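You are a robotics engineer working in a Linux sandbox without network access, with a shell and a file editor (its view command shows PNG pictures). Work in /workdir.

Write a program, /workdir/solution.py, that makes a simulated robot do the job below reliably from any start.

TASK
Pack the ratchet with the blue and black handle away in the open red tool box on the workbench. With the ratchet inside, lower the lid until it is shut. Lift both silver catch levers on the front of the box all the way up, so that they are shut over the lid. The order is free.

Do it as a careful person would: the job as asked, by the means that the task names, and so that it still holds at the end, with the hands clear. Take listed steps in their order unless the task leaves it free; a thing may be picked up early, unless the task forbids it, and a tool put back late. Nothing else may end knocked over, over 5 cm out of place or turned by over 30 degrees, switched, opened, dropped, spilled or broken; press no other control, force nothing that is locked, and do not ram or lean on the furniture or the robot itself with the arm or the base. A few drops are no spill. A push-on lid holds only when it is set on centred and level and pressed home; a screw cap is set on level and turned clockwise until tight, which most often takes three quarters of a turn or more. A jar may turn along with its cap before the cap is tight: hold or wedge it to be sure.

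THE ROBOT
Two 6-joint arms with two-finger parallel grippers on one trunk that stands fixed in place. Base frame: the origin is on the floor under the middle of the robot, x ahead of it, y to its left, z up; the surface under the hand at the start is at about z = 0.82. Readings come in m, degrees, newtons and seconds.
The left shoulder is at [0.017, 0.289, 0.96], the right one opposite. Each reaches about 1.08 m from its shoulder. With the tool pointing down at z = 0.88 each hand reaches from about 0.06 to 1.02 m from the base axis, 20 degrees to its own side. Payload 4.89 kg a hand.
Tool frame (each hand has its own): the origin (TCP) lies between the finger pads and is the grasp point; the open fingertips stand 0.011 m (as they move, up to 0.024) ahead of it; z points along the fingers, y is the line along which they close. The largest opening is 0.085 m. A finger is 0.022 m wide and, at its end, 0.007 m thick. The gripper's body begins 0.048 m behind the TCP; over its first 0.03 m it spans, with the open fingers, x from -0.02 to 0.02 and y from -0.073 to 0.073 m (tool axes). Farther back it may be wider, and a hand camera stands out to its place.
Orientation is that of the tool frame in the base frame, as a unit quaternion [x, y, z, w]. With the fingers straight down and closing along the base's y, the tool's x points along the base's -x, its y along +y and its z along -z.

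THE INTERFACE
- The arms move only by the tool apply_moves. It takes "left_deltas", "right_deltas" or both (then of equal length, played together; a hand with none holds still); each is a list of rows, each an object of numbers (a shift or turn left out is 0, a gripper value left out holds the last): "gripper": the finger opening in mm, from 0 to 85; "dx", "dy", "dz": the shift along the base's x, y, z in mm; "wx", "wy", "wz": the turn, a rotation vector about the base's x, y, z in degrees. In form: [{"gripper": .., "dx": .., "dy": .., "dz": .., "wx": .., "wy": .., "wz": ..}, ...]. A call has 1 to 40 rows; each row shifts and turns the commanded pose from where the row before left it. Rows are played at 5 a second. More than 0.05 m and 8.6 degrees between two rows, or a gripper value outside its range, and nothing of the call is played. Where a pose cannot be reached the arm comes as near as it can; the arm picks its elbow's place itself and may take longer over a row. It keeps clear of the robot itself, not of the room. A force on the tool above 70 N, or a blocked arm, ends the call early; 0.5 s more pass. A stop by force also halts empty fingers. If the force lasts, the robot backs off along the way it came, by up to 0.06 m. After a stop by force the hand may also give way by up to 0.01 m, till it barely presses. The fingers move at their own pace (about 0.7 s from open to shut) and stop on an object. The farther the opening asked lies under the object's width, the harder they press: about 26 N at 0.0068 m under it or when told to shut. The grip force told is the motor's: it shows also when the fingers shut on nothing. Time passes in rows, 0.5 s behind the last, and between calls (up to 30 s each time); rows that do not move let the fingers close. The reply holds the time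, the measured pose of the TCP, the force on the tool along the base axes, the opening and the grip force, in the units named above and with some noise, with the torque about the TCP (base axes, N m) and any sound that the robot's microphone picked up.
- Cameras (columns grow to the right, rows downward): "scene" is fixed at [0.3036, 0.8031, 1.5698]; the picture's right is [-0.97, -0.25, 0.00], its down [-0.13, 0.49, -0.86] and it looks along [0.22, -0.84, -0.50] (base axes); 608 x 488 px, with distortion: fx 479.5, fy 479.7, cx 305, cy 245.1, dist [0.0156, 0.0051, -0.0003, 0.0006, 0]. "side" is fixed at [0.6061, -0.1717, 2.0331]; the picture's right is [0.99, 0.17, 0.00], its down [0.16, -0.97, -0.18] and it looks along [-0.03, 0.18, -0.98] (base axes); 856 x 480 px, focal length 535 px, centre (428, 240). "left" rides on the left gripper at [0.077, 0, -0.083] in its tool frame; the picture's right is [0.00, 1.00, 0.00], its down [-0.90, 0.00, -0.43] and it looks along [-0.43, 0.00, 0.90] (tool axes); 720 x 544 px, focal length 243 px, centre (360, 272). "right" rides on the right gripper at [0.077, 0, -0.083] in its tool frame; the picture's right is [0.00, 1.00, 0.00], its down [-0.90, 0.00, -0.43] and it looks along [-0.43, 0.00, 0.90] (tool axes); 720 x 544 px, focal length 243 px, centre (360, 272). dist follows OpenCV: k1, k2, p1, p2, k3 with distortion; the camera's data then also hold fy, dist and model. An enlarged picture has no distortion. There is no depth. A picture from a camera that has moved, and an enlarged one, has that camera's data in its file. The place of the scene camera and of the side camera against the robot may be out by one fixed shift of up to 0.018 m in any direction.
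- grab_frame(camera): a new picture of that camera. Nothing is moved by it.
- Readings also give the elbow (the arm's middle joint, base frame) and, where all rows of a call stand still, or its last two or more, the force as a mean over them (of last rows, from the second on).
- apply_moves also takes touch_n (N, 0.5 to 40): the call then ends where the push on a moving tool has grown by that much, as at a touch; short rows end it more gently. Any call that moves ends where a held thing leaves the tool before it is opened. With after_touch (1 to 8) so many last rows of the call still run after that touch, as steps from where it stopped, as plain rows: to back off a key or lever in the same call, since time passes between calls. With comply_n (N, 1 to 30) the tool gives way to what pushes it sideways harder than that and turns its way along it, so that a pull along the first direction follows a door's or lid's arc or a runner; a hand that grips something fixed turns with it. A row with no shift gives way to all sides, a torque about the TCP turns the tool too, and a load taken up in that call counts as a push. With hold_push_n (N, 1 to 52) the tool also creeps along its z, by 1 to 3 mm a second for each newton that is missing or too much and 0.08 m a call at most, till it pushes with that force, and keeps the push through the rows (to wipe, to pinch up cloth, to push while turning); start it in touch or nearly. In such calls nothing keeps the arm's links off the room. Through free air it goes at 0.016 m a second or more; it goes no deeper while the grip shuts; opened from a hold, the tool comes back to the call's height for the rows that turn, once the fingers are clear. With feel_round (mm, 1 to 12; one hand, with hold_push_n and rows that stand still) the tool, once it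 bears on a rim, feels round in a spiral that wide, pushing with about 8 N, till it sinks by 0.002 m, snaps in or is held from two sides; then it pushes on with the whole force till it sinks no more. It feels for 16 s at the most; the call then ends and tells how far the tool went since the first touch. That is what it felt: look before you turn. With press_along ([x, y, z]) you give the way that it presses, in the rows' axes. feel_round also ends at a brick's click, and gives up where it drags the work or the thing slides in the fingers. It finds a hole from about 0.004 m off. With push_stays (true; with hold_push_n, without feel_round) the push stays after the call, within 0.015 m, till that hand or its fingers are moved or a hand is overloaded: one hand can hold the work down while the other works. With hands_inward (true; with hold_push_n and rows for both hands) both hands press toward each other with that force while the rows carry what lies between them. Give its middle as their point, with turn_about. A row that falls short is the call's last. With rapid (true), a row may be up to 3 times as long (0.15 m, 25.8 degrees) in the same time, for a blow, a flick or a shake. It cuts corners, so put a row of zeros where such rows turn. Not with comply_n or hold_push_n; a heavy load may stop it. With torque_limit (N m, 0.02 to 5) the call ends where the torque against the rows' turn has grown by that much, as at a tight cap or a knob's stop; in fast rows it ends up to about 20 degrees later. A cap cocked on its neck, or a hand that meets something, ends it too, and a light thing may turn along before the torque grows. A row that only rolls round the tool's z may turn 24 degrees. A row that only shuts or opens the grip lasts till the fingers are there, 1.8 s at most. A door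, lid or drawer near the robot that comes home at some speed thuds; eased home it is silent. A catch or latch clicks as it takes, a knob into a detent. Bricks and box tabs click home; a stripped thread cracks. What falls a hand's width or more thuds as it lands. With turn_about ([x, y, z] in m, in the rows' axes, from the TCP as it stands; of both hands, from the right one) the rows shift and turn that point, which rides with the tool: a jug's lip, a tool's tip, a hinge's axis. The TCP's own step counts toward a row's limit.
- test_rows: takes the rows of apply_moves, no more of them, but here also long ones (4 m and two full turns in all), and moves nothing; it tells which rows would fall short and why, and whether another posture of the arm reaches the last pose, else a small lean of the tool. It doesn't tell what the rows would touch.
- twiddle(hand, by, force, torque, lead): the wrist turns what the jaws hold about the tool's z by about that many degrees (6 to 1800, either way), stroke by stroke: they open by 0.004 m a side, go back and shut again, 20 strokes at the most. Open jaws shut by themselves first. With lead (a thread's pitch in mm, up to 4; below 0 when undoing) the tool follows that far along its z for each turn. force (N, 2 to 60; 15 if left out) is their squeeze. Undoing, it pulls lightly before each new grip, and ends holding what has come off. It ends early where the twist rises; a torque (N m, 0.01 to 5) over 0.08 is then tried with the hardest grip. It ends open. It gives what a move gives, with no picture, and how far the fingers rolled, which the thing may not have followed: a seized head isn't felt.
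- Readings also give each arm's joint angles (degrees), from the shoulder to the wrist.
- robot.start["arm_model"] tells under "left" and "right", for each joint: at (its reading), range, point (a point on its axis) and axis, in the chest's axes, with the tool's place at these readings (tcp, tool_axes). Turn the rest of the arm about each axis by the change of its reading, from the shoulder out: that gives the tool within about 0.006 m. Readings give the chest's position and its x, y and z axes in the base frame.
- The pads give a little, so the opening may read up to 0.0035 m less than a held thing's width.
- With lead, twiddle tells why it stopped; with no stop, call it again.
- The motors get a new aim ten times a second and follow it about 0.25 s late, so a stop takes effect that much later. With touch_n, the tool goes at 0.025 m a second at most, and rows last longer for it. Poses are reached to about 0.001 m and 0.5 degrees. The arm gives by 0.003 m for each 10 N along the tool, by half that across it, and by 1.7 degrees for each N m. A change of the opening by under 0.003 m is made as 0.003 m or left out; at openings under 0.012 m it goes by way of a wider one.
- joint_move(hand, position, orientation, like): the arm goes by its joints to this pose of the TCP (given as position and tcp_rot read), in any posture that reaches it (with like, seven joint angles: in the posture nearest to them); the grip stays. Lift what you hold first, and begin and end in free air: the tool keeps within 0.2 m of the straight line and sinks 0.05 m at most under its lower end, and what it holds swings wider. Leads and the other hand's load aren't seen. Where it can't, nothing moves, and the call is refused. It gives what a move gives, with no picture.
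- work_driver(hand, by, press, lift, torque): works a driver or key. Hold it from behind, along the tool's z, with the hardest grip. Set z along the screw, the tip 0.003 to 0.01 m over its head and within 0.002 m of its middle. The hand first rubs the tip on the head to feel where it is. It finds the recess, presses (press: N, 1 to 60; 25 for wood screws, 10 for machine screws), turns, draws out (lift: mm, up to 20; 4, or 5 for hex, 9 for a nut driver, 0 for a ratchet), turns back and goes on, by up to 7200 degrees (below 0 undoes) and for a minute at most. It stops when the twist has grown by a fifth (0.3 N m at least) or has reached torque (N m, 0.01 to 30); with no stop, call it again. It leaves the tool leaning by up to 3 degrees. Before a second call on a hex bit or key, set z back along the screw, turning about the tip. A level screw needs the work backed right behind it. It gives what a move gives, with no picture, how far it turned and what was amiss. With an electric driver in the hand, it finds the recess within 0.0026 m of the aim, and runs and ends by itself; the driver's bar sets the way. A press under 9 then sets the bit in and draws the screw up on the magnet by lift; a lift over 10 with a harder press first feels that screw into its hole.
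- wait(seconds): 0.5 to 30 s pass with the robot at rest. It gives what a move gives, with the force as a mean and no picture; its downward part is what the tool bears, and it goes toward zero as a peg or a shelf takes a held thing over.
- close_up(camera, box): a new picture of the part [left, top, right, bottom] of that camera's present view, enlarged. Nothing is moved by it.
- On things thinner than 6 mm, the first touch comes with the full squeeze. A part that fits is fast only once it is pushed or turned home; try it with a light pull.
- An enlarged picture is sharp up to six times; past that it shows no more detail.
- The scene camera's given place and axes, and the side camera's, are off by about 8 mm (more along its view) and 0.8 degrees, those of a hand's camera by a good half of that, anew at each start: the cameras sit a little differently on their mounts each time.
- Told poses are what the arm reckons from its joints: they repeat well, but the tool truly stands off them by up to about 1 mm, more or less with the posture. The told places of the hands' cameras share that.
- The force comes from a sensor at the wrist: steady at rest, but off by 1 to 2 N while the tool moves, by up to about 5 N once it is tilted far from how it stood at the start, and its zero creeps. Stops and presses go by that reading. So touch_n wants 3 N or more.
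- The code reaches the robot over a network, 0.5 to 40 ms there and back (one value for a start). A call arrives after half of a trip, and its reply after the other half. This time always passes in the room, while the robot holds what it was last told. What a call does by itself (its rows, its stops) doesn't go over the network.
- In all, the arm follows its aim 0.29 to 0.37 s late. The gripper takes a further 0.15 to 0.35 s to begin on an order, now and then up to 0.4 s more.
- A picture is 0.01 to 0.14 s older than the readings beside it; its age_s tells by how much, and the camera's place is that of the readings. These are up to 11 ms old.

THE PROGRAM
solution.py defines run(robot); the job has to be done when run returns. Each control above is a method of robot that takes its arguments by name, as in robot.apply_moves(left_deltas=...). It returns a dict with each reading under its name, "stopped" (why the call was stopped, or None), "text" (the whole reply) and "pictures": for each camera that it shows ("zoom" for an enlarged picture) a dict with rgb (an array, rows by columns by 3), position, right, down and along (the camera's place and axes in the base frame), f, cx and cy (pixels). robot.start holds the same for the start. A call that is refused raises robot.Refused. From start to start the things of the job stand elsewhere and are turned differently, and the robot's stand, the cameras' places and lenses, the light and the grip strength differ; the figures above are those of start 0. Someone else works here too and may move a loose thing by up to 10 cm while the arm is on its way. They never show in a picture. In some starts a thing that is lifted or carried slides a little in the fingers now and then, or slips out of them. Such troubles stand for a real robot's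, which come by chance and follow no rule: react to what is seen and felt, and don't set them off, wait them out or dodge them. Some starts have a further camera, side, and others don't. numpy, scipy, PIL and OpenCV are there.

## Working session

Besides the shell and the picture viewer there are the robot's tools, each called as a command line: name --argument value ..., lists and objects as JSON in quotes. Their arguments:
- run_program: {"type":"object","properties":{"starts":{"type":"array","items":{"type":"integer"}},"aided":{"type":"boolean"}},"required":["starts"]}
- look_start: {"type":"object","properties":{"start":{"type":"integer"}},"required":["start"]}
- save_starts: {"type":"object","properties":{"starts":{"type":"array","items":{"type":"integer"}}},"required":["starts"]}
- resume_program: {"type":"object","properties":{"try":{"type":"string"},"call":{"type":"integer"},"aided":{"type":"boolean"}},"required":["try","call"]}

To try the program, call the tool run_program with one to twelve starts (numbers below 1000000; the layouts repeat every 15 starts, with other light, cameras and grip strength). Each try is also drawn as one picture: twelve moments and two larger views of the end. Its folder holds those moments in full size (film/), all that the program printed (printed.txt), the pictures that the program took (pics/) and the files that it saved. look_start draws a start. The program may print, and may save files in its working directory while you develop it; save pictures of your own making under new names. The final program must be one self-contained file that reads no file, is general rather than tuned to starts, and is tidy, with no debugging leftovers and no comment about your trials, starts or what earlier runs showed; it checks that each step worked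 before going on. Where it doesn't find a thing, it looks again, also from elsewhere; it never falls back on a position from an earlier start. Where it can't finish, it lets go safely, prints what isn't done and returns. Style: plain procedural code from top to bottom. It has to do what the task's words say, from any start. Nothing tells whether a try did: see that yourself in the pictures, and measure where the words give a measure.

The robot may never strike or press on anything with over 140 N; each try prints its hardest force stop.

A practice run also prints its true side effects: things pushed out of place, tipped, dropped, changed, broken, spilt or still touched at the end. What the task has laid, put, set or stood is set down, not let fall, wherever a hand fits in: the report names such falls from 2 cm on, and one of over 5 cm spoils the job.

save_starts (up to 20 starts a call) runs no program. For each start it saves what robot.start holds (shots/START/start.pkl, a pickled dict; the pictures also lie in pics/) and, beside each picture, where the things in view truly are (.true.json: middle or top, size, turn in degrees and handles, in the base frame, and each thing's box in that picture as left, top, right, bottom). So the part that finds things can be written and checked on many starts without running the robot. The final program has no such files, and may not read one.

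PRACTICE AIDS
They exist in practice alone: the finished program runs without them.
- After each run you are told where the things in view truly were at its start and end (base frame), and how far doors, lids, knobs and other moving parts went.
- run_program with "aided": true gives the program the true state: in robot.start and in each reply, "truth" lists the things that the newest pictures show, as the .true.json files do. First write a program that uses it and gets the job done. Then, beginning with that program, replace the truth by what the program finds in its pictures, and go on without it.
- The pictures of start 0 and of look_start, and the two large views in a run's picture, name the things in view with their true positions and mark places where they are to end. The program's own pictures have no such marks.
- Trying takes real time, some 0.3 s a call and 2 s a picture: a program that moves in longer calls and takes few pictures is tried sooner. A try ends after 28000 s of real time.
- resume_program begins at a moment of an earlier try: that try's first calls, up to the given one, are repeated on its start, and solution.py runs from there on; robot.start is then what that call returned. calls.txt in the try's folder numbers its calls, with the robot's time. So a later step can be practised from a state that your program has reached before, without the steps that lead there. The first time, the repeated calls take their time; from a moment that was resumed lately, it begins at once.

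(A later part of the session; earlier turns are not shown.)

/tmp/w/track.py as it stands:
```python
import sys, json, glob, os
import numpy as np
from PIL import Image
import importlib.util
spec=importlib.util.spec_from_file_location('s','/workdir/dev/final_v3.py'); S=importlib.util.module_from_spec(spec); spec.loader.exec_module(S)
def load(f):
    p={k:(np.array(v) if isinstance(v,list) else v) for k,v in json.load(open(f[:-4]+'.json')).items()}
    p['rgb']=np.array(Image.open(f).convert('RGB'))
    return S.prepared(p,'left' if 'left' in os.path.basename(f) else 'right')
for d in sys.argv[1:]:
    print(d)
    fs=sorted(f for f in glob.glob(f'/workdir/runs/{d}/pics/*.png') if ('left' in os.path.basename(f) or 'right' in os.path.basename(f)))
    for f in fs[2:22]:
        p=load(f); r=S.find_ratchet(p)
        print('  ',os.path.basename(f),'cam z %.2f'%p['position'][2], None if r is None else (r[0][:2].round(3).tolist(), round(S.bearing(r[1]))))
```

run_program --starts '[7000,7001,7002,7003,7004,7005,7006,7007,7008,7009]' --aided false

```text
start 7000: the program ran to its end; ended at 124 s after 62 calls; force stops 0; side effects: none; picture: runs/033_start7000/film.png
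truly, at the start (base frame, m): ratchet middle [0.295, -0.075, 0.836], turned 132.0 degrees; tool box top [0.68, 0.08, 0.822], turned 90.0 degrees; tool box lid middle [0.851, 0.08, 1.037], turned to 105.0 degrees (shut 0.0, open 105.0); left tool box catch middle [0.553, 0.2, 0.902], turned to 100.0 degrees (shut 0.0, open 100.0); right tool box catch middle [0.553, -0.04, 0.902], turned to 100.0 degrees (shut 0.0, open 100.0)
truly, at the end (base frame, m): ratchet middle [0.681, 0.079, 0.839], turned 90.0 degrees; tool box top [0.68, 0.08, 0.822], turned 90.0 degrees; tool box lid middle [0.677, 0.08, 0.987], turned to -0.0 degrees (shut 0.0, open 105.0); left tool box catch middle [0.57, 0.2, 0.938], turned to 0.0 degrees (shut 0.0, open 100.0); right tool box catch middle [0.57, -0.04, 0.938], turned to 0.2 degrees (shut 0.0, open 100.0); 13 mm spanner middle [0.37, -0.5, 0.824], turned 0.0 degrees
truly, parts that move: tool box lid turns from 0 (shut) to 105 (open) degrees: 105 at the start, -0 to 105 on the way, -0 at the end; left tool box catch turns from 0 (shut) to 100 (open) degrees: 100 at the start, 0 to 100 on the way, 0 at the end; right tool box catch turns from 0 (shut) to 100 (open) degrees: 100 at the start, 0.2 to 100 on the way, 0.2 at the end
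The ratchet is packed, the lid is down and both catches are shut.

start 7001: the program ran to its end; ended at 143 s after 73 calls; force stops 0; side effects: none; picture: runs/033_start7001/film.png
truly, at the start (base frame, m): ratchet middle [0.444, -0.241, 0.836], turned -83.0 degrees; tool box top [0.68, 0.08, 0.822], turned 90.0 degrees; tool box lid middle [0.851, 0.08, 1.037], turned to 105.0 degrees (shut 0.0, open 105.0); left tool box catch middle [0.553, 0.2, 0.902], turned to 100.0 degrees (shut 0.0, open 100.0); right tool box catch middle [0.553, -0.04, 0.902], turned to 100.0 degrees (shut 0.0, open 100.0)
truly, at the end (base frame, m): ratchet middle [0.684, 0.083, 0.839], turned -90.0 degrees; tool box top [0.68, 0.08, 0.822], turned 90.0 degrees; tool box lid middle [0.677, 0.08, 0.987], turned to -0.0 degrees (shut 0.0, open 105.0); left tool box catch middle [0.57, 0.2, 0.938], turned to 0.0 degrees (shut 0.0, open 100.0); right tool box catch middle [0.57, -0.04, 0.938], turned to 0.2 degrees (shut 0.0, open 100.0); 13 mm spanner middle [0.37, -0.5, 0.824], turned 0.0 degrees
truly, parts that move: tool box lid turns from 0 (shut) to 105 (open) degrees: 105 at the start, -0 to 105 on the way, -0 at the end; left tool box catch turns from 0 (shut) to 100 (open) degrees: 100 at the start, 0 to 100 on the way, 0 at the end; right tool box catch turns from 0 (shut) to 100 (open) degrees: 100 at the start, 0.2 to 100 on the way, 0.2 at the end
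The ratchet slipped out of the fingers; looking for it again.
The ratchet slipped out of the fingers; looking for it again.
The ratchet is packed, the lid is down and both catches are shut.

start 7002: the program ran to its end; ended at 136 s after 64 calls; force stops 0; side effects: none; picture: runs/033_start7002/film.png
truly, at the start (base frame, m): ratchet middle [0.35, -0.123, 0.836], turned -85.0 degrees; tool box top [0.629, 0.102, 0.822], turned 95.0 degrees; tool box lid middle [0.799, 0.118, 1.037], turned to 105.0 degrees (shut 0.0, open 105.0); left tool box catch middle [0.491, 0.209, 0.902], turned to 100.0 degrees (shut 0.0, open 100.0); right tool box catch middle [0.513, -0.03, 0.902], turned to 100.0 degrees (shut 0.0, open 100.0)
truly, at the end (base frame, m): ratchet middle [0.628, 0.103, 0.839], turned -84.0 degrees; tool box top [0.628, 0.102, 0.822], turned 95.0 degrees; tool box lid middle [0.625, 0.101, 0.987], turned to -0.0 degrees (shut 0.0, open 105.0); left tool box catch middle [0.507, 0.211, 0.938], turned to 0.0 degrees (shut 0.0, open 100.0); right tool box catch middle [0.53, -0.028, 0.938], turned to 0.2 degrees (shut 0.0, open 100.0); 13 mm spanner middle [0.37, -0.45, 0.824], turned 0.0 degrees
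truly, parts that move: tool box lid turns from 0 (shut) to 105 (open) degrees: 105 at the start, -0 to 105 on the way, -0 at the end; left tool box catch turns from 0 (shut) to 100 (open) degrees: 100 at the start, 0 to 100 on the way, 0 at the end; right tool box catch turns from 0 (shut) to 100 (open) degrees: 100 at the start, 0.2 to 100 on the way, 0.2 at the end
The ratchet is packed, the lid is down and both catches are shut.

start 7003: the program ran to its end; ended at 125 s after 64 calls; force stops 0; side effects: none; picture: runs/033_start7003/film.png
truly, at the start (base frame, m): ratchet middle [0.405, -0.201, 0.836], turned -45.0 degrees; tool box top [0.73, 0.18, 0.822], turned 90.0 degrees; tool box lid middle [0.901, 0.18, 1.037], turned to 105.0 degrees (shut 0.0, open 105.0); left tool box catch middle [0.603, 0.3, 0.902], turned to 100.0 degrees (shut 0.0, open 100.0); right tool box catch middle [0.603, 0.06, 0.902], turned to 100.0 degrees (shut 0.0, open 100.0)
truly, at the end (base frame, m): ratchet middle [0.746, 0.181, 0.839], turned -90.0 degrees; tool box top [0.73, 0.18, 0.822], turned 90.0 degrees; tool box lid middle [0.727, 0.18, 0.987], turned to -0.0 degrees (shut 0.0, open 105.0); left tool box catch middle [0.62, 0.3, 0.938], turned to 0.0 degrees (shut 0.0, open 100.0); right tool box catch middle [0.62, 0.06, 0.938], turned to 0.2 degrees (shut 0.0, open 100.0)
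truly, parts that move: tool box lid turns from 0 (shut) to 105 (open) degrees: 105 at the start, -0 to 105 on the way, -0 at the end; left tool box catch turns from 0 (shut) to 100 (open) degrees: 100 at the start, 0 to 100 on the way, 0 at the end; right tool box catch turns from 0 (shut) to 100 (open) degrees: 100 at the start, 0.2 to 100 on the way, 0.2 at the end
The ratchet slipped out of the fingers; looking for it again.
The ratchet is packed, the lid is down and both catches are shut.

start 7004: the program ran to its end; ended at 143 s after 74 calls; force stops 0; side effects: none; picture: runs/033_start7004/film.png
truly, at the start (base frame, m): ratchet middle [0.456, 0.007, 0.836], turned -65.0 degrees; tool box top [0.68, 0.13, 0.822], turned 90.0 degrees; tool box lid middle [0.851, 0.13, 1.037], turned to 105.0 degrees (shut 0.0, open 105.0); left tool box catch middle [0.553, 0.25, 0.902], turned to 100.0 degrees (shut 0.0, open 100.0); right tool box catch middle [0.553, 0.01, 0.902], turned to 100.0 degrees (shut 0.0, open 100.0)
truly, at the end (base frame, m): ratchet middle [0.682, 0.131, 0.839], turned -90.0 degrees; tool box top [0.68, 0.13, 0.822], turned 90.0 degrees; tool box lid middle [0.677, 0.13, 0.987], turned to -0.0 degrees (shut 0.0, open 105.0); left tool box catch middle [0.57, 0.25, 0.938], turned to 0.0 degrees (shut 0.0, open 100.0); right tool box catch middle [0.57, 0.01, 0.938], turned to 0.2 degrees (shut 0.0, open 100.0); 13 mm spanner middle [0.37, -0.45, 0.824], turned 0.0 degrees
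truly, parts that move: tool box lid turns from 0 (shut) to 105 (open) degrees: 105 at the start, -0 to 105 on the way, -0 at the end; left tool box catch turns from 0 (shut) to 100 (open) degrees: 100 at the start, 0 to 100 on the way, 0 at the end; right tool box catch turns from 0 (shut) to 100 (open) degrees: 100 at the start, 0.2 to 100 on the way, 0.2 at the end
The ratchet is packed, the lid is down and both catches are shut.

start 7005: the program ran to its end; ended at 133 s after 64 calls; force stops 0; side effects: none; picture: runs/033_start7005/film.png
truly, at the start (base frame, m): ratchet middle [0.35, -0.161, 0.836], turned 106.0 degrees; tool box top [0.68, 0.08, 0.822], turned 90.0 degrees; tool box lid middle [0.851, 0.08, 1.037], turned to 105.0 degrees (shut 0.0, open 105.0); left tool box catch middle [0.553, 0.2, 0.902], turned to 100.0 degrees (shut 0.0, open 100.0); right tool box catch middle [0.553, -0.04, 0.902], turned to 100.0 degrees (shut 0.0, open 100.0)
truly, at the end (base frame, m): ratchet middle [0.682, 0.079, 0.839], turned 90.0 degrees; tool box top [0.68, 0.08, 0.822], turned 90.0 degrees; tool box lid middle [0.677, 0.08, 0.987], turned to -0.0 degrees (shut 0.0, open 105.0); left tool box catch middle [0.57, 0.201, 0.938], turned to 0.0 degrees (shut 0.0, open 100.0); right tool box catch middle [0.57, -0.039, 0.938], turned to 0.2 degrees (shut 0.0, open 100.0); 13 mm spanner middle [0.37, -0.5, 0.824], turned 0.0 degrees
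truly, parts that move: tool box lid turns from 0 (shut) to 105 (open) degrees: 105 at the start, -0 to 105 on the way, -0 at the end; left tool box catch turns from 0 (shut) to 100 (open) degrees: 100 at the start, 0 to 100 on the way, 0 at the end; right tool box catch turns from 0 (shut) to 100 (open) degrees: 100 at the start, 0.2 to 100 on the way, 0.2 at the end
The ratchet is packed, the lid is down and both catches are shut.

start 7006: the program ran to its end; ended at 126 s after 62 calls; force stops 0; side effects: none; picture: runs/033_start7006/film.png
truly, at the start (base frame, m): ratchet middle [0.355, 0.046, 0.836], turned -165.0 degrees; tool box top [0.73, 0.18, 0.822], turned 90.0 degrees; tool box lid middle [0.901, 0.18, 1.037], turned to 105.0 degrees (shut 0.0, open 105.0); left tool box catch middle [0.603, 0.3, 0.902], turned to 100.0 degrees (shut 0.0, open 100.0); right tool box catch middle [0.603, 0.06, 0.902], turned to 100.0 degrees (shut 0.0, open 100.0)
truly, at the end (base frame, m): ratchet middle [0.73, 0.182, 0.839], turned -90.0 degrees; tool box top [0.73, 0.18, 0.822], turned 90.0 degrees; tool box lid middle [0.727, 0.18, 0.987], turned to -0.0 degrees (shut 0.0, open 105.0); left tool box catch middle [0.62, 0.3, 0.938], turned to 0.0 degrees (shut 0.0, open 100.0); right tool box catch middle [0.62, 0.06, 0.938], turned to 0.2 degrees (shut 0.0, open 100.0)
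truly, parts that move: tool box lid turns from 0 (shut) to 105 (open) degrees: 105 at the start, -0 to 105 on the way, -0 at the end; left tool box catch turns from 0 (shut) to 100 (open) degrees: 100 at the start, 0 to 100 on the way, 0 at the end; right tool box catch turns from 0 (shut) to 100 (open) degrees: 100 at the start, 0.2 to 100 on the way, 0.2 at the end
The ratchet is packed, the lid is down and both catches are shut.

start 7007: the program ran to its end; ended at 141 s after 74 calls; force stops 0; side effects: none; picture: runs/033_start7007/film.png
truly, at the start (base frame, m): ratchet middle [0.334, -0.082, 0.836], turned 39.0 degrees; tool box top [0.73, 0.13, 0.822], turned 90.0 degrees; tool box lid middle [0.901, 0.13, 1.037], turned to 105.0 degrees (shut 0.0, open 105.0); left tool box catch middle [0.603, 0.25, 0.902], turned to 100.0 degrees (shut 0.0, open 100.0); right tool box catch middle [0.603, 0.01, 0.902], turned to 100.0 degrees (shut 0.0, open 100.0)
truly, at the end (base frame, m): ratchet middle [0.731, 0.128, 0.839], turned 90.0 degrees; tool box top [0.73, 0.13, 0.822], turned 90.0 degrees; tool box lid middle [0.727, 0.13, 0.987], turned to -0.0 degrees (shut 0.0, open 105.0); left tool box catch middle [0.62, 0.25, 0.938], turned to 0.0 degrees (shut 0.0, open 100.0); right tool box catch middle [0.62, 0.01, 0.938], turned to 0.2 degrees (shut 0.0, open 100.0); 13 mm spanner middle [0.42, -0.45, 0.824], turned 0.0 degrees
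truly, parts that move: tool box lid turns from 0 (shut) to 105 (open) degrees: 105 at the start, -0 to 105 on the way, -0 at the end; left tool box catch turns from 0 (shut) to 100 (open) degrees: 100 at the start, 0 to 100 on the way, 0 at the end; right tool box catch turns from 0 (shut) to 100 (open) degrees: 100 at the start, 0.2 to 100 on the way, 0.2 at the end
The ratchet slipped out of the fingers; looking for it again.
The ratchet is packed, the lid is down and both catches are shut.

start 7008: the program ran to its end; ended at 135 s after 64 calls; force stops 0; side effects: none; picture: runs/033_start7008/film.png
truly, at the start (base frame, m): ratchet middle [0.473, -0.105, 0.836], turned -128.0 degrees; tool box top [0.73, 0.08, 0.822], turned 90.0 degrees; tool box lid middle [0.901, 0.08, 1.037], turned to 105.0 degrees (shut 0.0, open 105.0); left tool box catch middle [0.603, 0.2, 0.902], turned to 100.0 degrees (shut 0.0, open 100.0); right tool box catch middle [0.603, -0.04, 0.902], turned to 100.0 degrees (shut 0.0, open 100.0)
truly, at the end (base frame, m): ratchet middle [0.729, 0.081, 0.839], turned -90.0 degrees; tool box top [0.729, 0.08, 0.822], turned 90.0 degrees; tool box lid middle [0.726, 0.08, 0.987], turned to -0.0 degrees (shut 0.0, open 105.0); left tool box catch middle [0.619, 0.2, 0.938], turned to 0.0 degrees (shut 0.0, open 100.0); right tool box catch middle [0.619, -0.04, 0.938], turned to 0.2 degrees (shut 0.0, open 100.0); 13 mm spanner middle [0.42, -0.5, 0.824], turned 0.0 degrees
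truly, parts that move: tool box lid turns from 0 (shut) to 105 (open) degrees: 105 at the start, -0 to 105 on the way, -0 at the end; left tool box catch turns from 0 (shut) to 100 (open) degrees: 100 at the start, 0 to 100 on the way, 0 at the end; right tool box catch turns from 0 (shut) to 100 (open) degrees: 100 at the start, 0.2 to 100 on the way, 0.2 at the end
The ratchet is packed, the lid is down and both catches are shut.

start 7009: the program ran to its end; ended at 124 s after 62 calls; force stops 0; side effects: none; picture: runs/033_start7009/film.png
truly, at the start (base frame, m): ratchet middle [0.473, 0.033, 0.836], turned -119.0 degrees; tool box top [0.68, 0.18, 0.822], turned 90.0 degrees; tool box lid middle [0.851, 0.18, 1.037], turned to 105.0 degrees (shut 0.0, open 105.0); left tool box catch middle [0.553, 0.3, 0.902], turned to 100.0 degrees (shut 0.0, open 100.0); right tool box catch middle [0.553, 0.06, 0.902], turned to 100.0 degrees (shut 0.0, open 100.0)
truly, at the end (base frame, m): ratchet middle [0.68, 0.187, 0.839], turned -90.0 degrees; tool box top [0.679, 0.18, 0.822], turned 90.0 degrees; tool box lid middle [0.676, 0.18, 0.987], turned to -0.0 degrees (shut 0.0, open 105.0); left tool box catch middle [0.569, 0.3, 0.938], turned to 0.0 degrees (shut 0.0, open 100.0); right tool box catch middle [0.569, 0.06, 0.938], turned to 0.2 degrees (shut 0.0, open 100.0); 13 mm spanner middle [0.37, -0.4, 0.824], turned 0.0 degrees
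truly, parts that move: tool box lid turns from 0 (shut) to 105 (open) degrees: 105 at the start, -0 to 105 on the way, -0 at the end; left tool box catch turns from 0 (shut) to 100 (open) degrees: 100 at the start, 0 to 100 on the way, 0 at the end; right tool box catch turns from 0 (shut) to 100 (open) degrees: 100 at the start, 0.2 to 100 on the way, 0.2 at the end
The ratchet is packed, the lid is down and both catches are shut.
```

run_program --starts '[7010,7011,7012,7013,7014,7015,7016,7017,7018,7019]' --aided false

```text
start 7010: the program ran to its end; ended at 127 s after 62 calls; force stops 0; side effects: none; picture: runs/034_start7010/film.png
truly, at the start (base frame, m): ratchet middle [0.277, -0.055, 0.836], turned 113.0 degrees; tool box top [0.654, 0.104, 0.822], turned 92.0 degrees; tool box lid middle [0.825, 0.109, 1.037], turned to 105.0 degrees (shut 0.0, open 105.0); left tool box catch middle [0.523, 0.22, 0.902], turned to 100.0 degrees (shut 0.0, open 100.0); right tool box catch middle [0.53, -0.02, 0.902], turned to 100.0 degrees (shut 0.0, open 100.0)
truly, at the end (base frame, m): ratchet middle [0.653, 0.1, 0.839], turned 92.0 degrees; tool box top [0.652, 0.104, 0.822], turned 92.0 degrees; tool box lid middle [0.649, 0.104, 0.987], turned to -0.0 degrees (shut 0.0, open 105.0); left tool box catch middle [0.539, 0.22, 0.938], turned to 0.0 degrees (shut 0.0, open 100.0); right tool box catch middle [0.546, -0.019, 0.938], turned to 0.2 degrees (shut 0.0, open 100.0); 13 mm spanner middle [0.37, -0.5, 0.824], turned 0.0 degrees
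truly, parts that move: tool box lid turns from 0 (shut) to 105 (open) degrees: 105 at the start, -0 to 105 on the way, -0 at the end; left tool box catch turns from 0 (shut) to 100 (open) degrees: 100 at the start, 0 to 100 on the way, 0 at the end; right tool box catch turns from 0 (shut) to 100 (open) degrees: 100 at the start, 0.2 to 100 on the way, 0.2 at the end
The ratchet is packed, the lid is down and both catches are shut.

start 7011: the program ran to its end; ended at 133 s after 64 calls; force stops 0; side effects: none; picture: runs/034_start7011/film.png
truly, at the start (base frame, m): ratchet middle [0.463, -0.264, 0.836], turned -179.0 degrees; tool box top [0.78, 0.13, 0.822], turned 90.0 degrees; tool box lid middle [0.951, 0.13, 1.037], turned to 105.0 degrees (shut 0.0, open 105.0); left tool box catch middle [0.653, 0.25, 0.902], turned to 100.0 degrees (shut 0.0, open 100.0); right tool box catch middle [0.653, 0.01, 0.902], turned to 100.0 degrees (shut 0.0, open 100.0)
truly, at the end (base frame, m): ratchet middle [0.778, 0.084, 0.839], turned -90.0 degrees; tool box top [0.779, 0.13, 0.822], turned 90.0 degrees; tool box lid middle [0.776, 0.13, 0.987], turned to -0.0 degrees (shut 0.0, open 105.0); left tool box catch middle [0.67, 0.25, 0.938], turned to 0.0 degrees (shut 0.0, open 100.0); right tool box catch middle [0.669, 0.01, 0.938], turned to 0.2 degrees (shut 0.0, open 100.0); 13 mm spanner middle [0.47, -0.45, 0.824], turned 0.0 degrees
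truly, parts that move: tool box lid turns from 0 (shut) to 105 (open) degrees: 105 at the start, -0 to 105 on the way, -0 at the end; left tool box catch turns from 0 (shut) to 100 (open) degrees: 100 at the start, 0 to 100 on the way, 0 at the end; right tool box catch turns from 0 (shut) to 100 (open) degrees: 100 at the start, 0.2 to 100 on the way, 0.2 at the end
The ratchet is packed, the lid is down and both catches are shut.

start 7012: the program ran to its end; ended at 173 s after 97 calls; force stops 0; side effects: none; picture: runs/034_start7012/film.png
truly, at the start (base frame, m): ratchet middle [0.459, -0.355, 0.836], turned -38.0 degrees; tool box top [0.741, 0.165, 0.822], turned 84.0 degrees; tool box lid middle [0.911, 0.147, 1.037], turned to 105.0 degrees (shut 0.0, open 105.0); left tool box catch middle [0.627, 0.297, 0.902], turned to 100.0 degrees (shut 0.0, open 100.0); right tool box catch middle [0.602, 0.059, 0.902], turned to 100.0 degrees (shut 0.0, open 100.0)
truly, at the end (base frame, m): ratchet middle [0.736, 0.116, 0.839], turned -95.0 degrees; tool box top [0.74, 0.165, 0.822], turned 84.0 degrees; tool box lid middle [0.738, 0.165, 0.987], turned to -0.0 degrees (shut 0.0, open 105.0); left tool box catch middle [0.643, 0.295, 0.938], turned to 0.0 degrees (shut 0.0, open 100.0); right tool box catch middle [0.619, 0.056, 0.938], turned to 0.0 degrees (shut 0.0, open 100.0); 13 mm spanner middle [0.47, -0.5, 0.824], turned 0.0 degrees
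truly, parts that move: tool box lid turns from 0 (shut) to 105 (open) degrees: 105 at the start, -0 to 105 on the way, -0 at the end; left tool box catch turns from 0 (shut) to 100 (open) degrees: 100 at the start, 0 to 100 on the way, 0 at the end; right tool box catch turns from 0 (shut) to 100 (open) degrees: 100 at the start, -0 to 100 on the way, 0 at the end
The ratchet could not be taken where it was seen; looking again.
The ratchet slipped out of the fingers; looking for it again.
The ratchet slipped out of the fingers; looking for it again.
The ratchet is packed, the lid is down and both catches are shut.

start 7013: the program ran to its end; ended at 155 s after 83 calls; force stops 0; side effects: none; picture: runs/034_start7013/film.png
truly, at the start (base frame, m): ratchet middle [0.458, -0.239, 0.836], turned 18.0 degrees; tool box top [0.73, 0.08, 0.822], turned 90.0 degrees; tool box lid middle [0.901, 0.08, 1.037], turned to 105.0 degrees (shut 0.0, open 105.0); left tool box catch middle [0.603, 0.2, 0.902], turned to 100.0 degrees (shut 0.0, open 100.0); right tool box catch middle [0.603, -0.04, 0.902], turned to 100.0 degrees (shut 0.0, open 100.0)
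truly, at the end (base frame, m): ratchet middle [0.729, 0.026, 0.839], turned 91.0 degrees; tool box top [0.728, 0.08, 0.822], turned 90.0 degrees; tool box lid middle [0.726, 0.08, 0.987], turned to -0.0 degrees (shut 0.0, open 105.0); left tool box catch middle [0.619, 0.2, 0.938], turned to 0.0 degrees (shut 0.0, open 100.0); right tool box catch middle [0.619, -0.04, 0.938], turned to 0.2 degrees (shut 0.0, open 100.0); 13 mm spanner middle [0.42, -0.5, 0.824], turned 0.0 degrees
truly, parts that move: tool box lid turns from 0 (shut) to 105 (open) degrees: 105 at the start, -0 to 105 on the way, -0 at the end; left tool box catch turns from 0 (shut) to 100 (open) degrees: 100 at the start, 0 to 100 on the way, 0 at the end; right tool box catch turns from 0 (shut) to 100 (open) degrees: 100 at the start, 0.2 to 100 on the way, 0.2 at the end
The ratchet slipped out of the fingers; looking for it again.
The ratchet is packed, the lid is down and both catches are shut.

start 7014: the program ran to its end; ended at 182 s after 101 calls; force stops 0; side effects: none; picture: runs/034_start7014/film.png
truly, at the start (base frame, m): ratchet middle [0.477, -0.329, 0.836], turned -132.0 degrees; tool box top [0.73, 0.13, 0.822], turned 90.0 degrees; tool box lid middle [0.901, 0.13, 1.037], turned to 105.0 degrees (shut 0.0, open 105.0); left tool box catch middle [0.603, 0.25, 0.902], turned to 100.0 degrees (shut 0.0, open 100.0); right tool box catch middle [0.603, 0.01, 0.902], turned to 100.0 degrees (shut 0.0, open 100.0)
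truly, at the end (base frame, m): ratchet middle [0.729, 0.084, 0.839], turned -89.0 degrees; tool box top [0.729, 0.13, 0.822], turned 90.0 degrees; tool box lid middle [0.726, 0.13, 0.987], turned to -0.0 degrees (shut 0.0, open 105.0); left tool box catch middle [0.619, 0.25, 0.938], turned to 0.0 degrees (shut 0.0, open 100.0); right tool box catch middle [0.619, 0.01, 0.938], turned to 0.2 degrees (shut 0.0, open 100.0); 13 mm spanner middle [0.42, -0.45, 0.824], turned 0.0 degrees
truly, parts that move: tool box lid turns from 0 (shut) to 105 (open) degrees: 105 at the start, -0 to 105 on the way, -0 at the end; left tool box catch turns from 0 (shut) to 100 (open) degrees: 100 at the start, 0 to 100 on the way, 0 at the end; right tool box catch turns from 0 (shut) to 100 (open) degrees: 100 at the start, 0.2 to 100 on the way, 0.2 at the end
The ratchet slipped out of the fingers; looking for it again.
The ratchet slipped out of the fingers; looking for it again.
The ratchet slipped out of the fingers; looking for it again.
The ratchet is packed, the lid is down and both catches are shut.

start 7015: the program ran to its end; ended at 152 s after 82 calls; force stops 0; side effects: none; picture: runs/034_start7015/film.png
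truly, at the start (base frame, m): ratchet middle [0.295, -0.075, 0.836], turned 132.0 degrees; tool box top [0.68, 0.08, 0.822], turned 90.0 degrees; tool box lid middle [0.851, 0.08, 1.037], turned to 105.0 degrees (shut 0.0, open 105.0); left tool box catch middle [0.553, 0.2, 0.902], turned to 100.0 degrees (shut 0.0, open 100.0); right tool box catch middle [0.553, -0.04, 0.902], turned to 100.0 degrees (shut 0.0, open 100.0)
truly, at the end (base frame, m): ratchet middle [0.683, 0.079, 0.839], turned -90.0 degrees; tool box top [0.68, 0.08, 0.822], turned 90.0 degrees; tool box lid middle [0.678, 0.08, 0.987], turned to -0.0 degrees (shut 0.0, open 105.0); left tool box catch middle [0.571, 0.2, 0.938], turned to 0.0 degrees (shut 0.0, open 100.0); right tool box catch middle [0.57, -0.04, 0.938], turned to 0.2 degrees (shut 0.0, open 100.0); 13 mm spanner middle [0.37, -0.5, 0.824], turned 0.0 degrees
truly, parts that move: tool box lid turns from 0 (shut) to 105 (open) degrees: 105 at the start, -0 to 105 on the way, -0 at the end; left tool box catch turns from 0 (shut) to 100 (open) degrees: 100 at the start, 0 to 100 on the way, 0 at the end; right tool box catch turns from 0 (shut) to 100 (open) degrees: 100 at the start, 0.2 to 100 on the way, 0.2 at the end
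The ratchet slipped out of the fingers; looking for it again.
The ratchet could not be taken where it was seen; looking again.
The ratchet is packed, the lid is down and both catches are shut.

start 7016: the program ran to its end; ended at 135 s after 64 calls; force stops 0; side effects: none; picture: runs/034_start7016/film.png
truly, at the start (base frame, m): ratchet middle [0.444, -0.241, 0.836], turned -83.0 degrees; tool box top [0.68, 0.08, 0.822], turned 90.0 degrees; tool box lid middle [0.851, 0.08, 1.037], turned to 105.0 degrees (shut 0.0, open 105.0); left tool box catch middle [0.553, 0.2, 0.902], turned to 100.0 degrees (shut 0.0, open 100.0); right tool box catch middle [0.553, -0.04, 0.902], turned to 100.0 degrees (shut 0.0, open 100.0)
truly, at the end (base frame, m): ratchet middle [0.68, 0.084, 0.839], turned -90.0 degrees; tool box top [0.68, 0.08, 0.822], turned 90.0 degrees; tool box lid middle [0.677, 0.08, 0.987], turned to -0.0 degrees (shut 0.0, open 105.0); left tool box catch middle [0.57, 0.2, 0.938], turned to 0.0 degrees (shut 0.0, open 100.0); right tool box catch middle [0.57, -0.04, 0.938], turned to 0.2 degrees (shut 0.0, open 100.0); 13 mm spanner middle [0.37, -0.5, 0.824], turned 0.0 degrees
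truly, parts that move: tool box lid turns from 0 (shut) to 105 (open) degrees: 105 at the start, -0 to 105 on the way, -0 at the end; left tool box catch turns from 0 (shut) to 100 (open) degrees: 100 at the start, 0 to 100 on the way, 0 at the end; right tool box catch turns from 0 (shut) to 100 (open) degrees: 100 at the start, 0.2 to 100 on the way, 0.2 at the end
The ratchet is packed, the lid is down and both catches are shut.

start 7017: the program ran to its end; ended at 141 s after 72 calls; force stops 0; side effects: none; picture: runs/034_start7017/film.png
truly, at the start (base frame, m): ratchet middle [0.35, -0.123, 0.836], turned -84.0 degrees; tool box top [0.629, 0.102, 0.822], turned 95.0 degrees; tool box lid middle [0.799, 0.118, 1.037], turned to 105.0 degrees (shut 0.0, open 105.0); left tool box catch middle [0.491, 0.209, 0.902], turned to 100.0 degrees (shut 0.0, open 100.0); right tool box catch middle [0.513, -0.029, 0.902], turned to 100.0 degrees (shut 0.0, open 100.0)
truly, at the end (base frame, m): ratchet middle [0.63, 0.105, 0.839], turned -84.0 degrees; tool box top [0.629, 0.102, 0.822], turned 95.0 degrees; tool box lid middle [0.626, 0.102, 0.987], turned to -0.0 degrees (shut 0.0, open 105.0); left tool box catch middle [0.508, 0.211, 0.938], turned to 0.0 degrees (shut 0.0, open 100.0); right tool box catch middle [0.531, -0.028, 0.938], turned to 0.1 degrees (shut 0.0, open 100.0); 13 mm spanner middle [0.37, -0.45, 0.824], turned 0.0 degrees
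truly, parts that move: tool box lid turns from 0 (shut) to 105 (open) degrees: 105 at the start, -0 to 105 on the way, -0 at the end; left tool box catch turns from 0 (shut) to 100 (open) degrees: 100 at the start, 0 to 100 on the way, 0 at the end; right tool box catch turns from 0 (shut) to 100 (open) degrees: 100 at the start, 0.1 to 100 on the way, 0.1 at the end
The ratchet could not be taken where it was seen; looking again.
The ratchet is packed, the lid is down and both catches are shut.

start 7018: the program ran to its end; ended at 132 s after 64 calls; force stops 0; side effects: none; picture: runs/034_start7018/film.png
truly, at the start (base frame, m): ratchet middle [0.405, -0.201, 0.836], turned -45.0 degrees; tool box top [0.73, 0.18, 0.822], turned 90.0 degrees; tool box lid middle [0.901, 0.18, 1.037], turned to 105.0 degrees (shut 0.0, open 105.0); left tool box catch middle [0.603, 0.3, 0.902], turned to 100.0 degrees (shut 0.0, open 100.0); right tool box catch middle [0.603, 0.06, 0.902], turned to 100.0 degrees (shut 0.0, open 100.0)
truly, at the end (base frame, m): ratchet middle [0.731, 0.181, 0.839], turned -90.0 degrees; tool box top [0.73, 0.18, 0.822], turned 90.0 degrees; tool box lid middle [0.727, 0.18, 0.987], turned to -0.0 degrees (shut 0.0, open 105.0); left tool box catch middle [0.62, 0.3, 0.938], turned to 0.0 degrees (shut 0.0, open 100.0); right tool box catch middle [0.62, 0.06, 0.938], turned to 0.2 degrees (shut 0.0, open 100.0)
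truly, parts that move: tool box lid turns from 0 (shut) to 105 (open) degrees: 105 at the start, -0 to 105 on the way, -0 at the end; left tool box catch turns from 0 (shut) to 100 (open) degrees: 100 at the start, 0 to 100 on the way, 0 at the end; right tool box catch turns from 0 (shut) to 100 (open) degrees: 100 at the start, 0.2 to 100 on the way, 0.2 at the end
The ratchet is packed, the lid is down and both catches are shut.

start 7019: the program ran to its end; ended at 171 s after 83 calls; force stops 0; side effects: none; picture: runs/034_start7019/film.png
truly, at the start (base frame, m): ratchet middle [0.456, 0.007, 0.836], turned -65.0 degrees; tool box top [0.68, 0.13, 0.822], turned 90.0 degrees; tool box lid middle [0.851, 0.13, 1.037], turned to 105.0 degrees (shut 0.0, open 105.0); left tool box catch middle [0.553, 0.25, 0.902], turned to 100.0 degrees (shut 0.0, open 100.0); right tool box catch middle [0.553, 0.01, 0.902], turned to 100.0 degrees (shut 0.0, open 100.0)
truly, at the end (base frame, m): ratchet middle [0.694, 0.129, 0.839], turned -88.0 degrees; tool box top [0.696, 0.13, 0.822], turned 90.0 degrees; tool box lid middle [0.693, 0.13, 0.987], turned to -0.0 degrees (shut 0.0, open 105.0); left tool box catch middle [0.586, 0.249, 0.938], turned to 0.0 degrees (shut 0.0, open 100.0); right tool box catch middle [0.587, 0.009, 0.938], turned to 0.2 degrees (shut 0.0, open 100.0); 13 mm spanner middle [0.37, -0.45, 0.824], turned 0.0 degrees
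truly, parts that move: tool box lid turns from 0 (shut) to 105 (open) degrees: 105 at the start, -0 to 105 on the way, -0 at the end; left tool box catch turns from 0 (shut) to 100 (open) degrees: 100 at the start, 0 to 100 on the way, 0 at the end; right tool box catch turns from 0 (shut) to 100 (open) degrees: 100 at the start, 0.2 to 100 on the way, 0.2 at the end
The ratchet could not be taken where it was seen; looking again.
The ratchet is out of sight or reach; clearing the front of the box.
The ratchet is packed, the lid is down and both catches are shut.
```

```bash
cd /tmp/w && sed -i 's/final_v3/final_v4/; s/fs\[2:22\]/fs[5:16]/' track.py && python3 track.py 034_start7012 034_start7015 034_start7017 034_start7019 | sed 's/_\(left\|right\).png cam//' | tr -s ' ' | tr '\n' ';' | sed 's/034_/\n/g'; echo; cd /workdir && cmp solution.py dev/final_v4.py && cmp solution.py runs/034_start7019/solution.py && echo same; grep -nE "DBG|DEBUG|truth|open\(|pickle|start [0-9]" solution.py; cat runs/03[34]_*/printed.txt | sort | uniq -c
```

```text
start7012; 013 z 1.26 ([0.456, -0.36], -37); 018 z 1.06 ([0.458, -0.351], -38); 021 z 0.99 ([0.485, -0.376], -38); 024 z 1.12 ([0.504, -0.39], -38); 028 z 1.06 ([0.503, -0.391], -38); 030 z 0.99 ([0.503, -0.391], -38); 034 z 0.93 ([0.501, -0.391], -38); 040 z 1.12 ([0.494, -0.236], -50); 043 z 1.06 ([0.493, -0.236], -51); 046 z 0.99 ([0.492, -0.235], -51); 050 z 0.93 ([0.491, -0.235], -50);
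start7015; 013 z 1.26 ([0.295, -0.077], 132); 017 z 1.06 ([0.301, -0.075], 133); 020 z 0.99 ([0.301, -0.076], 133); 024 z 0.93 None; 029 z 1.12 ([0.332, -0.079], 132); 032 z 1.06 ([0.332, -0.08], 133); 034 z 0.99 ([0.368, -0.0], 161); 038 z 1.12 ([0.373, 0.027], 166); 041 z 1.06 ([0.369, 0.024], 166); 044 z 0.99 ([0.37, 0.023], 166); 048 z 0.93 None;
start7017; 013 z 1.26 ([0.351, -0.109], -85); 018 z 1.06 ([0.347, -0.112], -85); 021 z 0.99 None; 024 z 1.12 ([0.397, -0.143], -95); 028 z 1.06 ([0.399, -0.143], -95); 030 z 0.99 ([0.398, -0.144], -95); 034 z 0.93 None; 038 z 1.12 None; 045 z 1.12 ([0.627, 0.119], -85); 050 z 1.18 None; 068 z 1.18 None;
start7019; 013 z 1.27 ([0.444, 0.016], -66); 017 z 1.06 ([0.454, 0.017], -66); 020 z 0.99 None; 023 z 1.12 ([0.546, 0.056], -102); 040 z 1.18 ([0.411, 0.033], -36); 041 z 1.18 ([0.411, 0.033], -36); 044 z 1.06 ([0.417, 0.037], -36); 047 z 0.99 ([0.417, 0.037], -36); 051 z 0.93 None; 055 z 1.12 None; 062 z 1.12 ([0.698, 0.145], -89);
same
      4 The ratchet could not be taken where it was seen; looking again.
      1 The ratchet is out of sight or reach; clearing the front of the box.
     20 The ratchet is packed, the lid is down and both catches are shut.
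     11 The ratchet slipped out of the fingers; looking for it again.
```

View /workdir/runs/034_start7019/film.png

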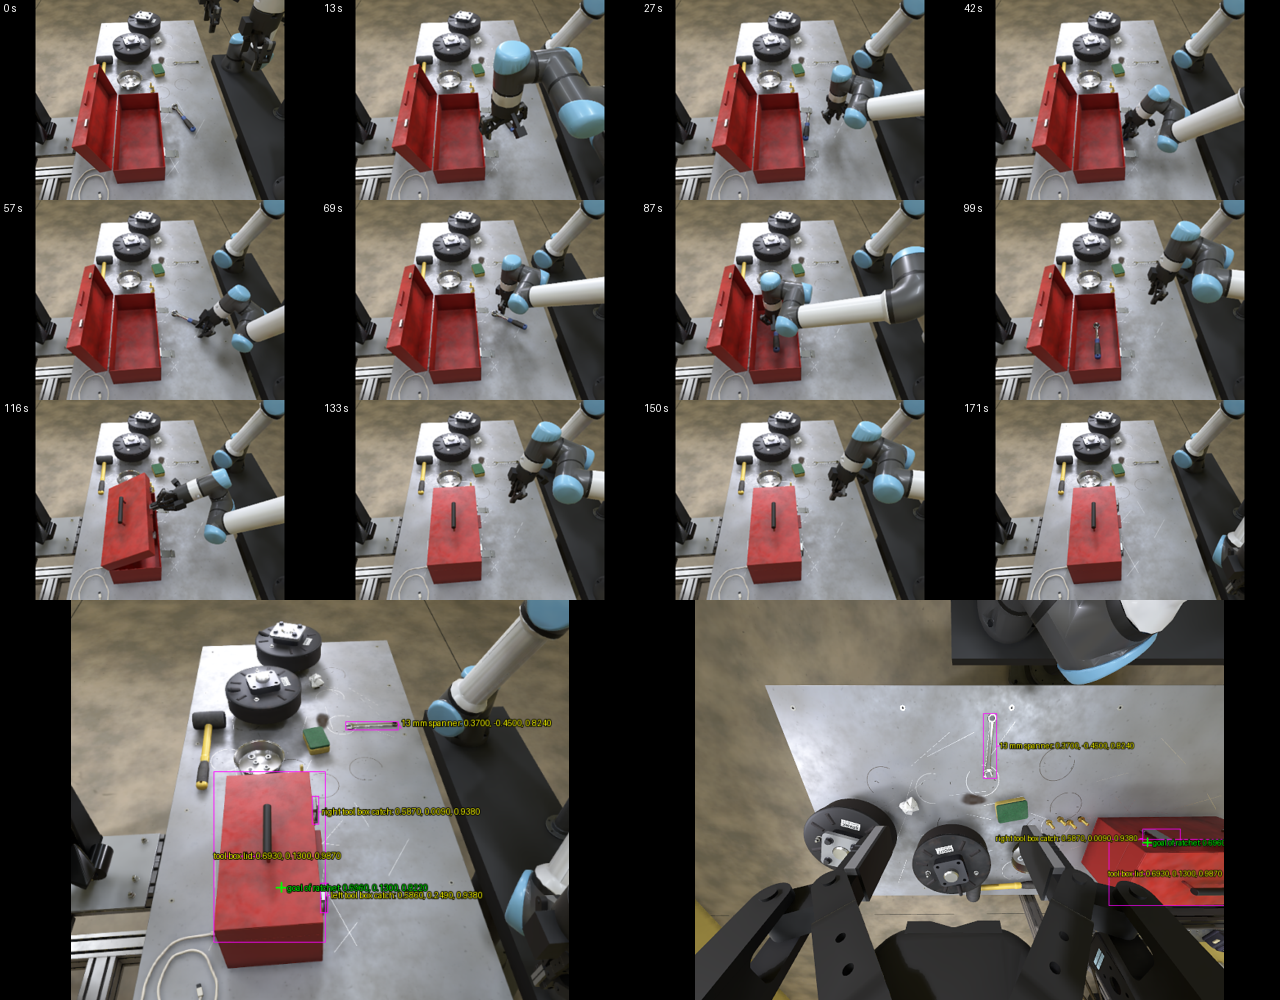

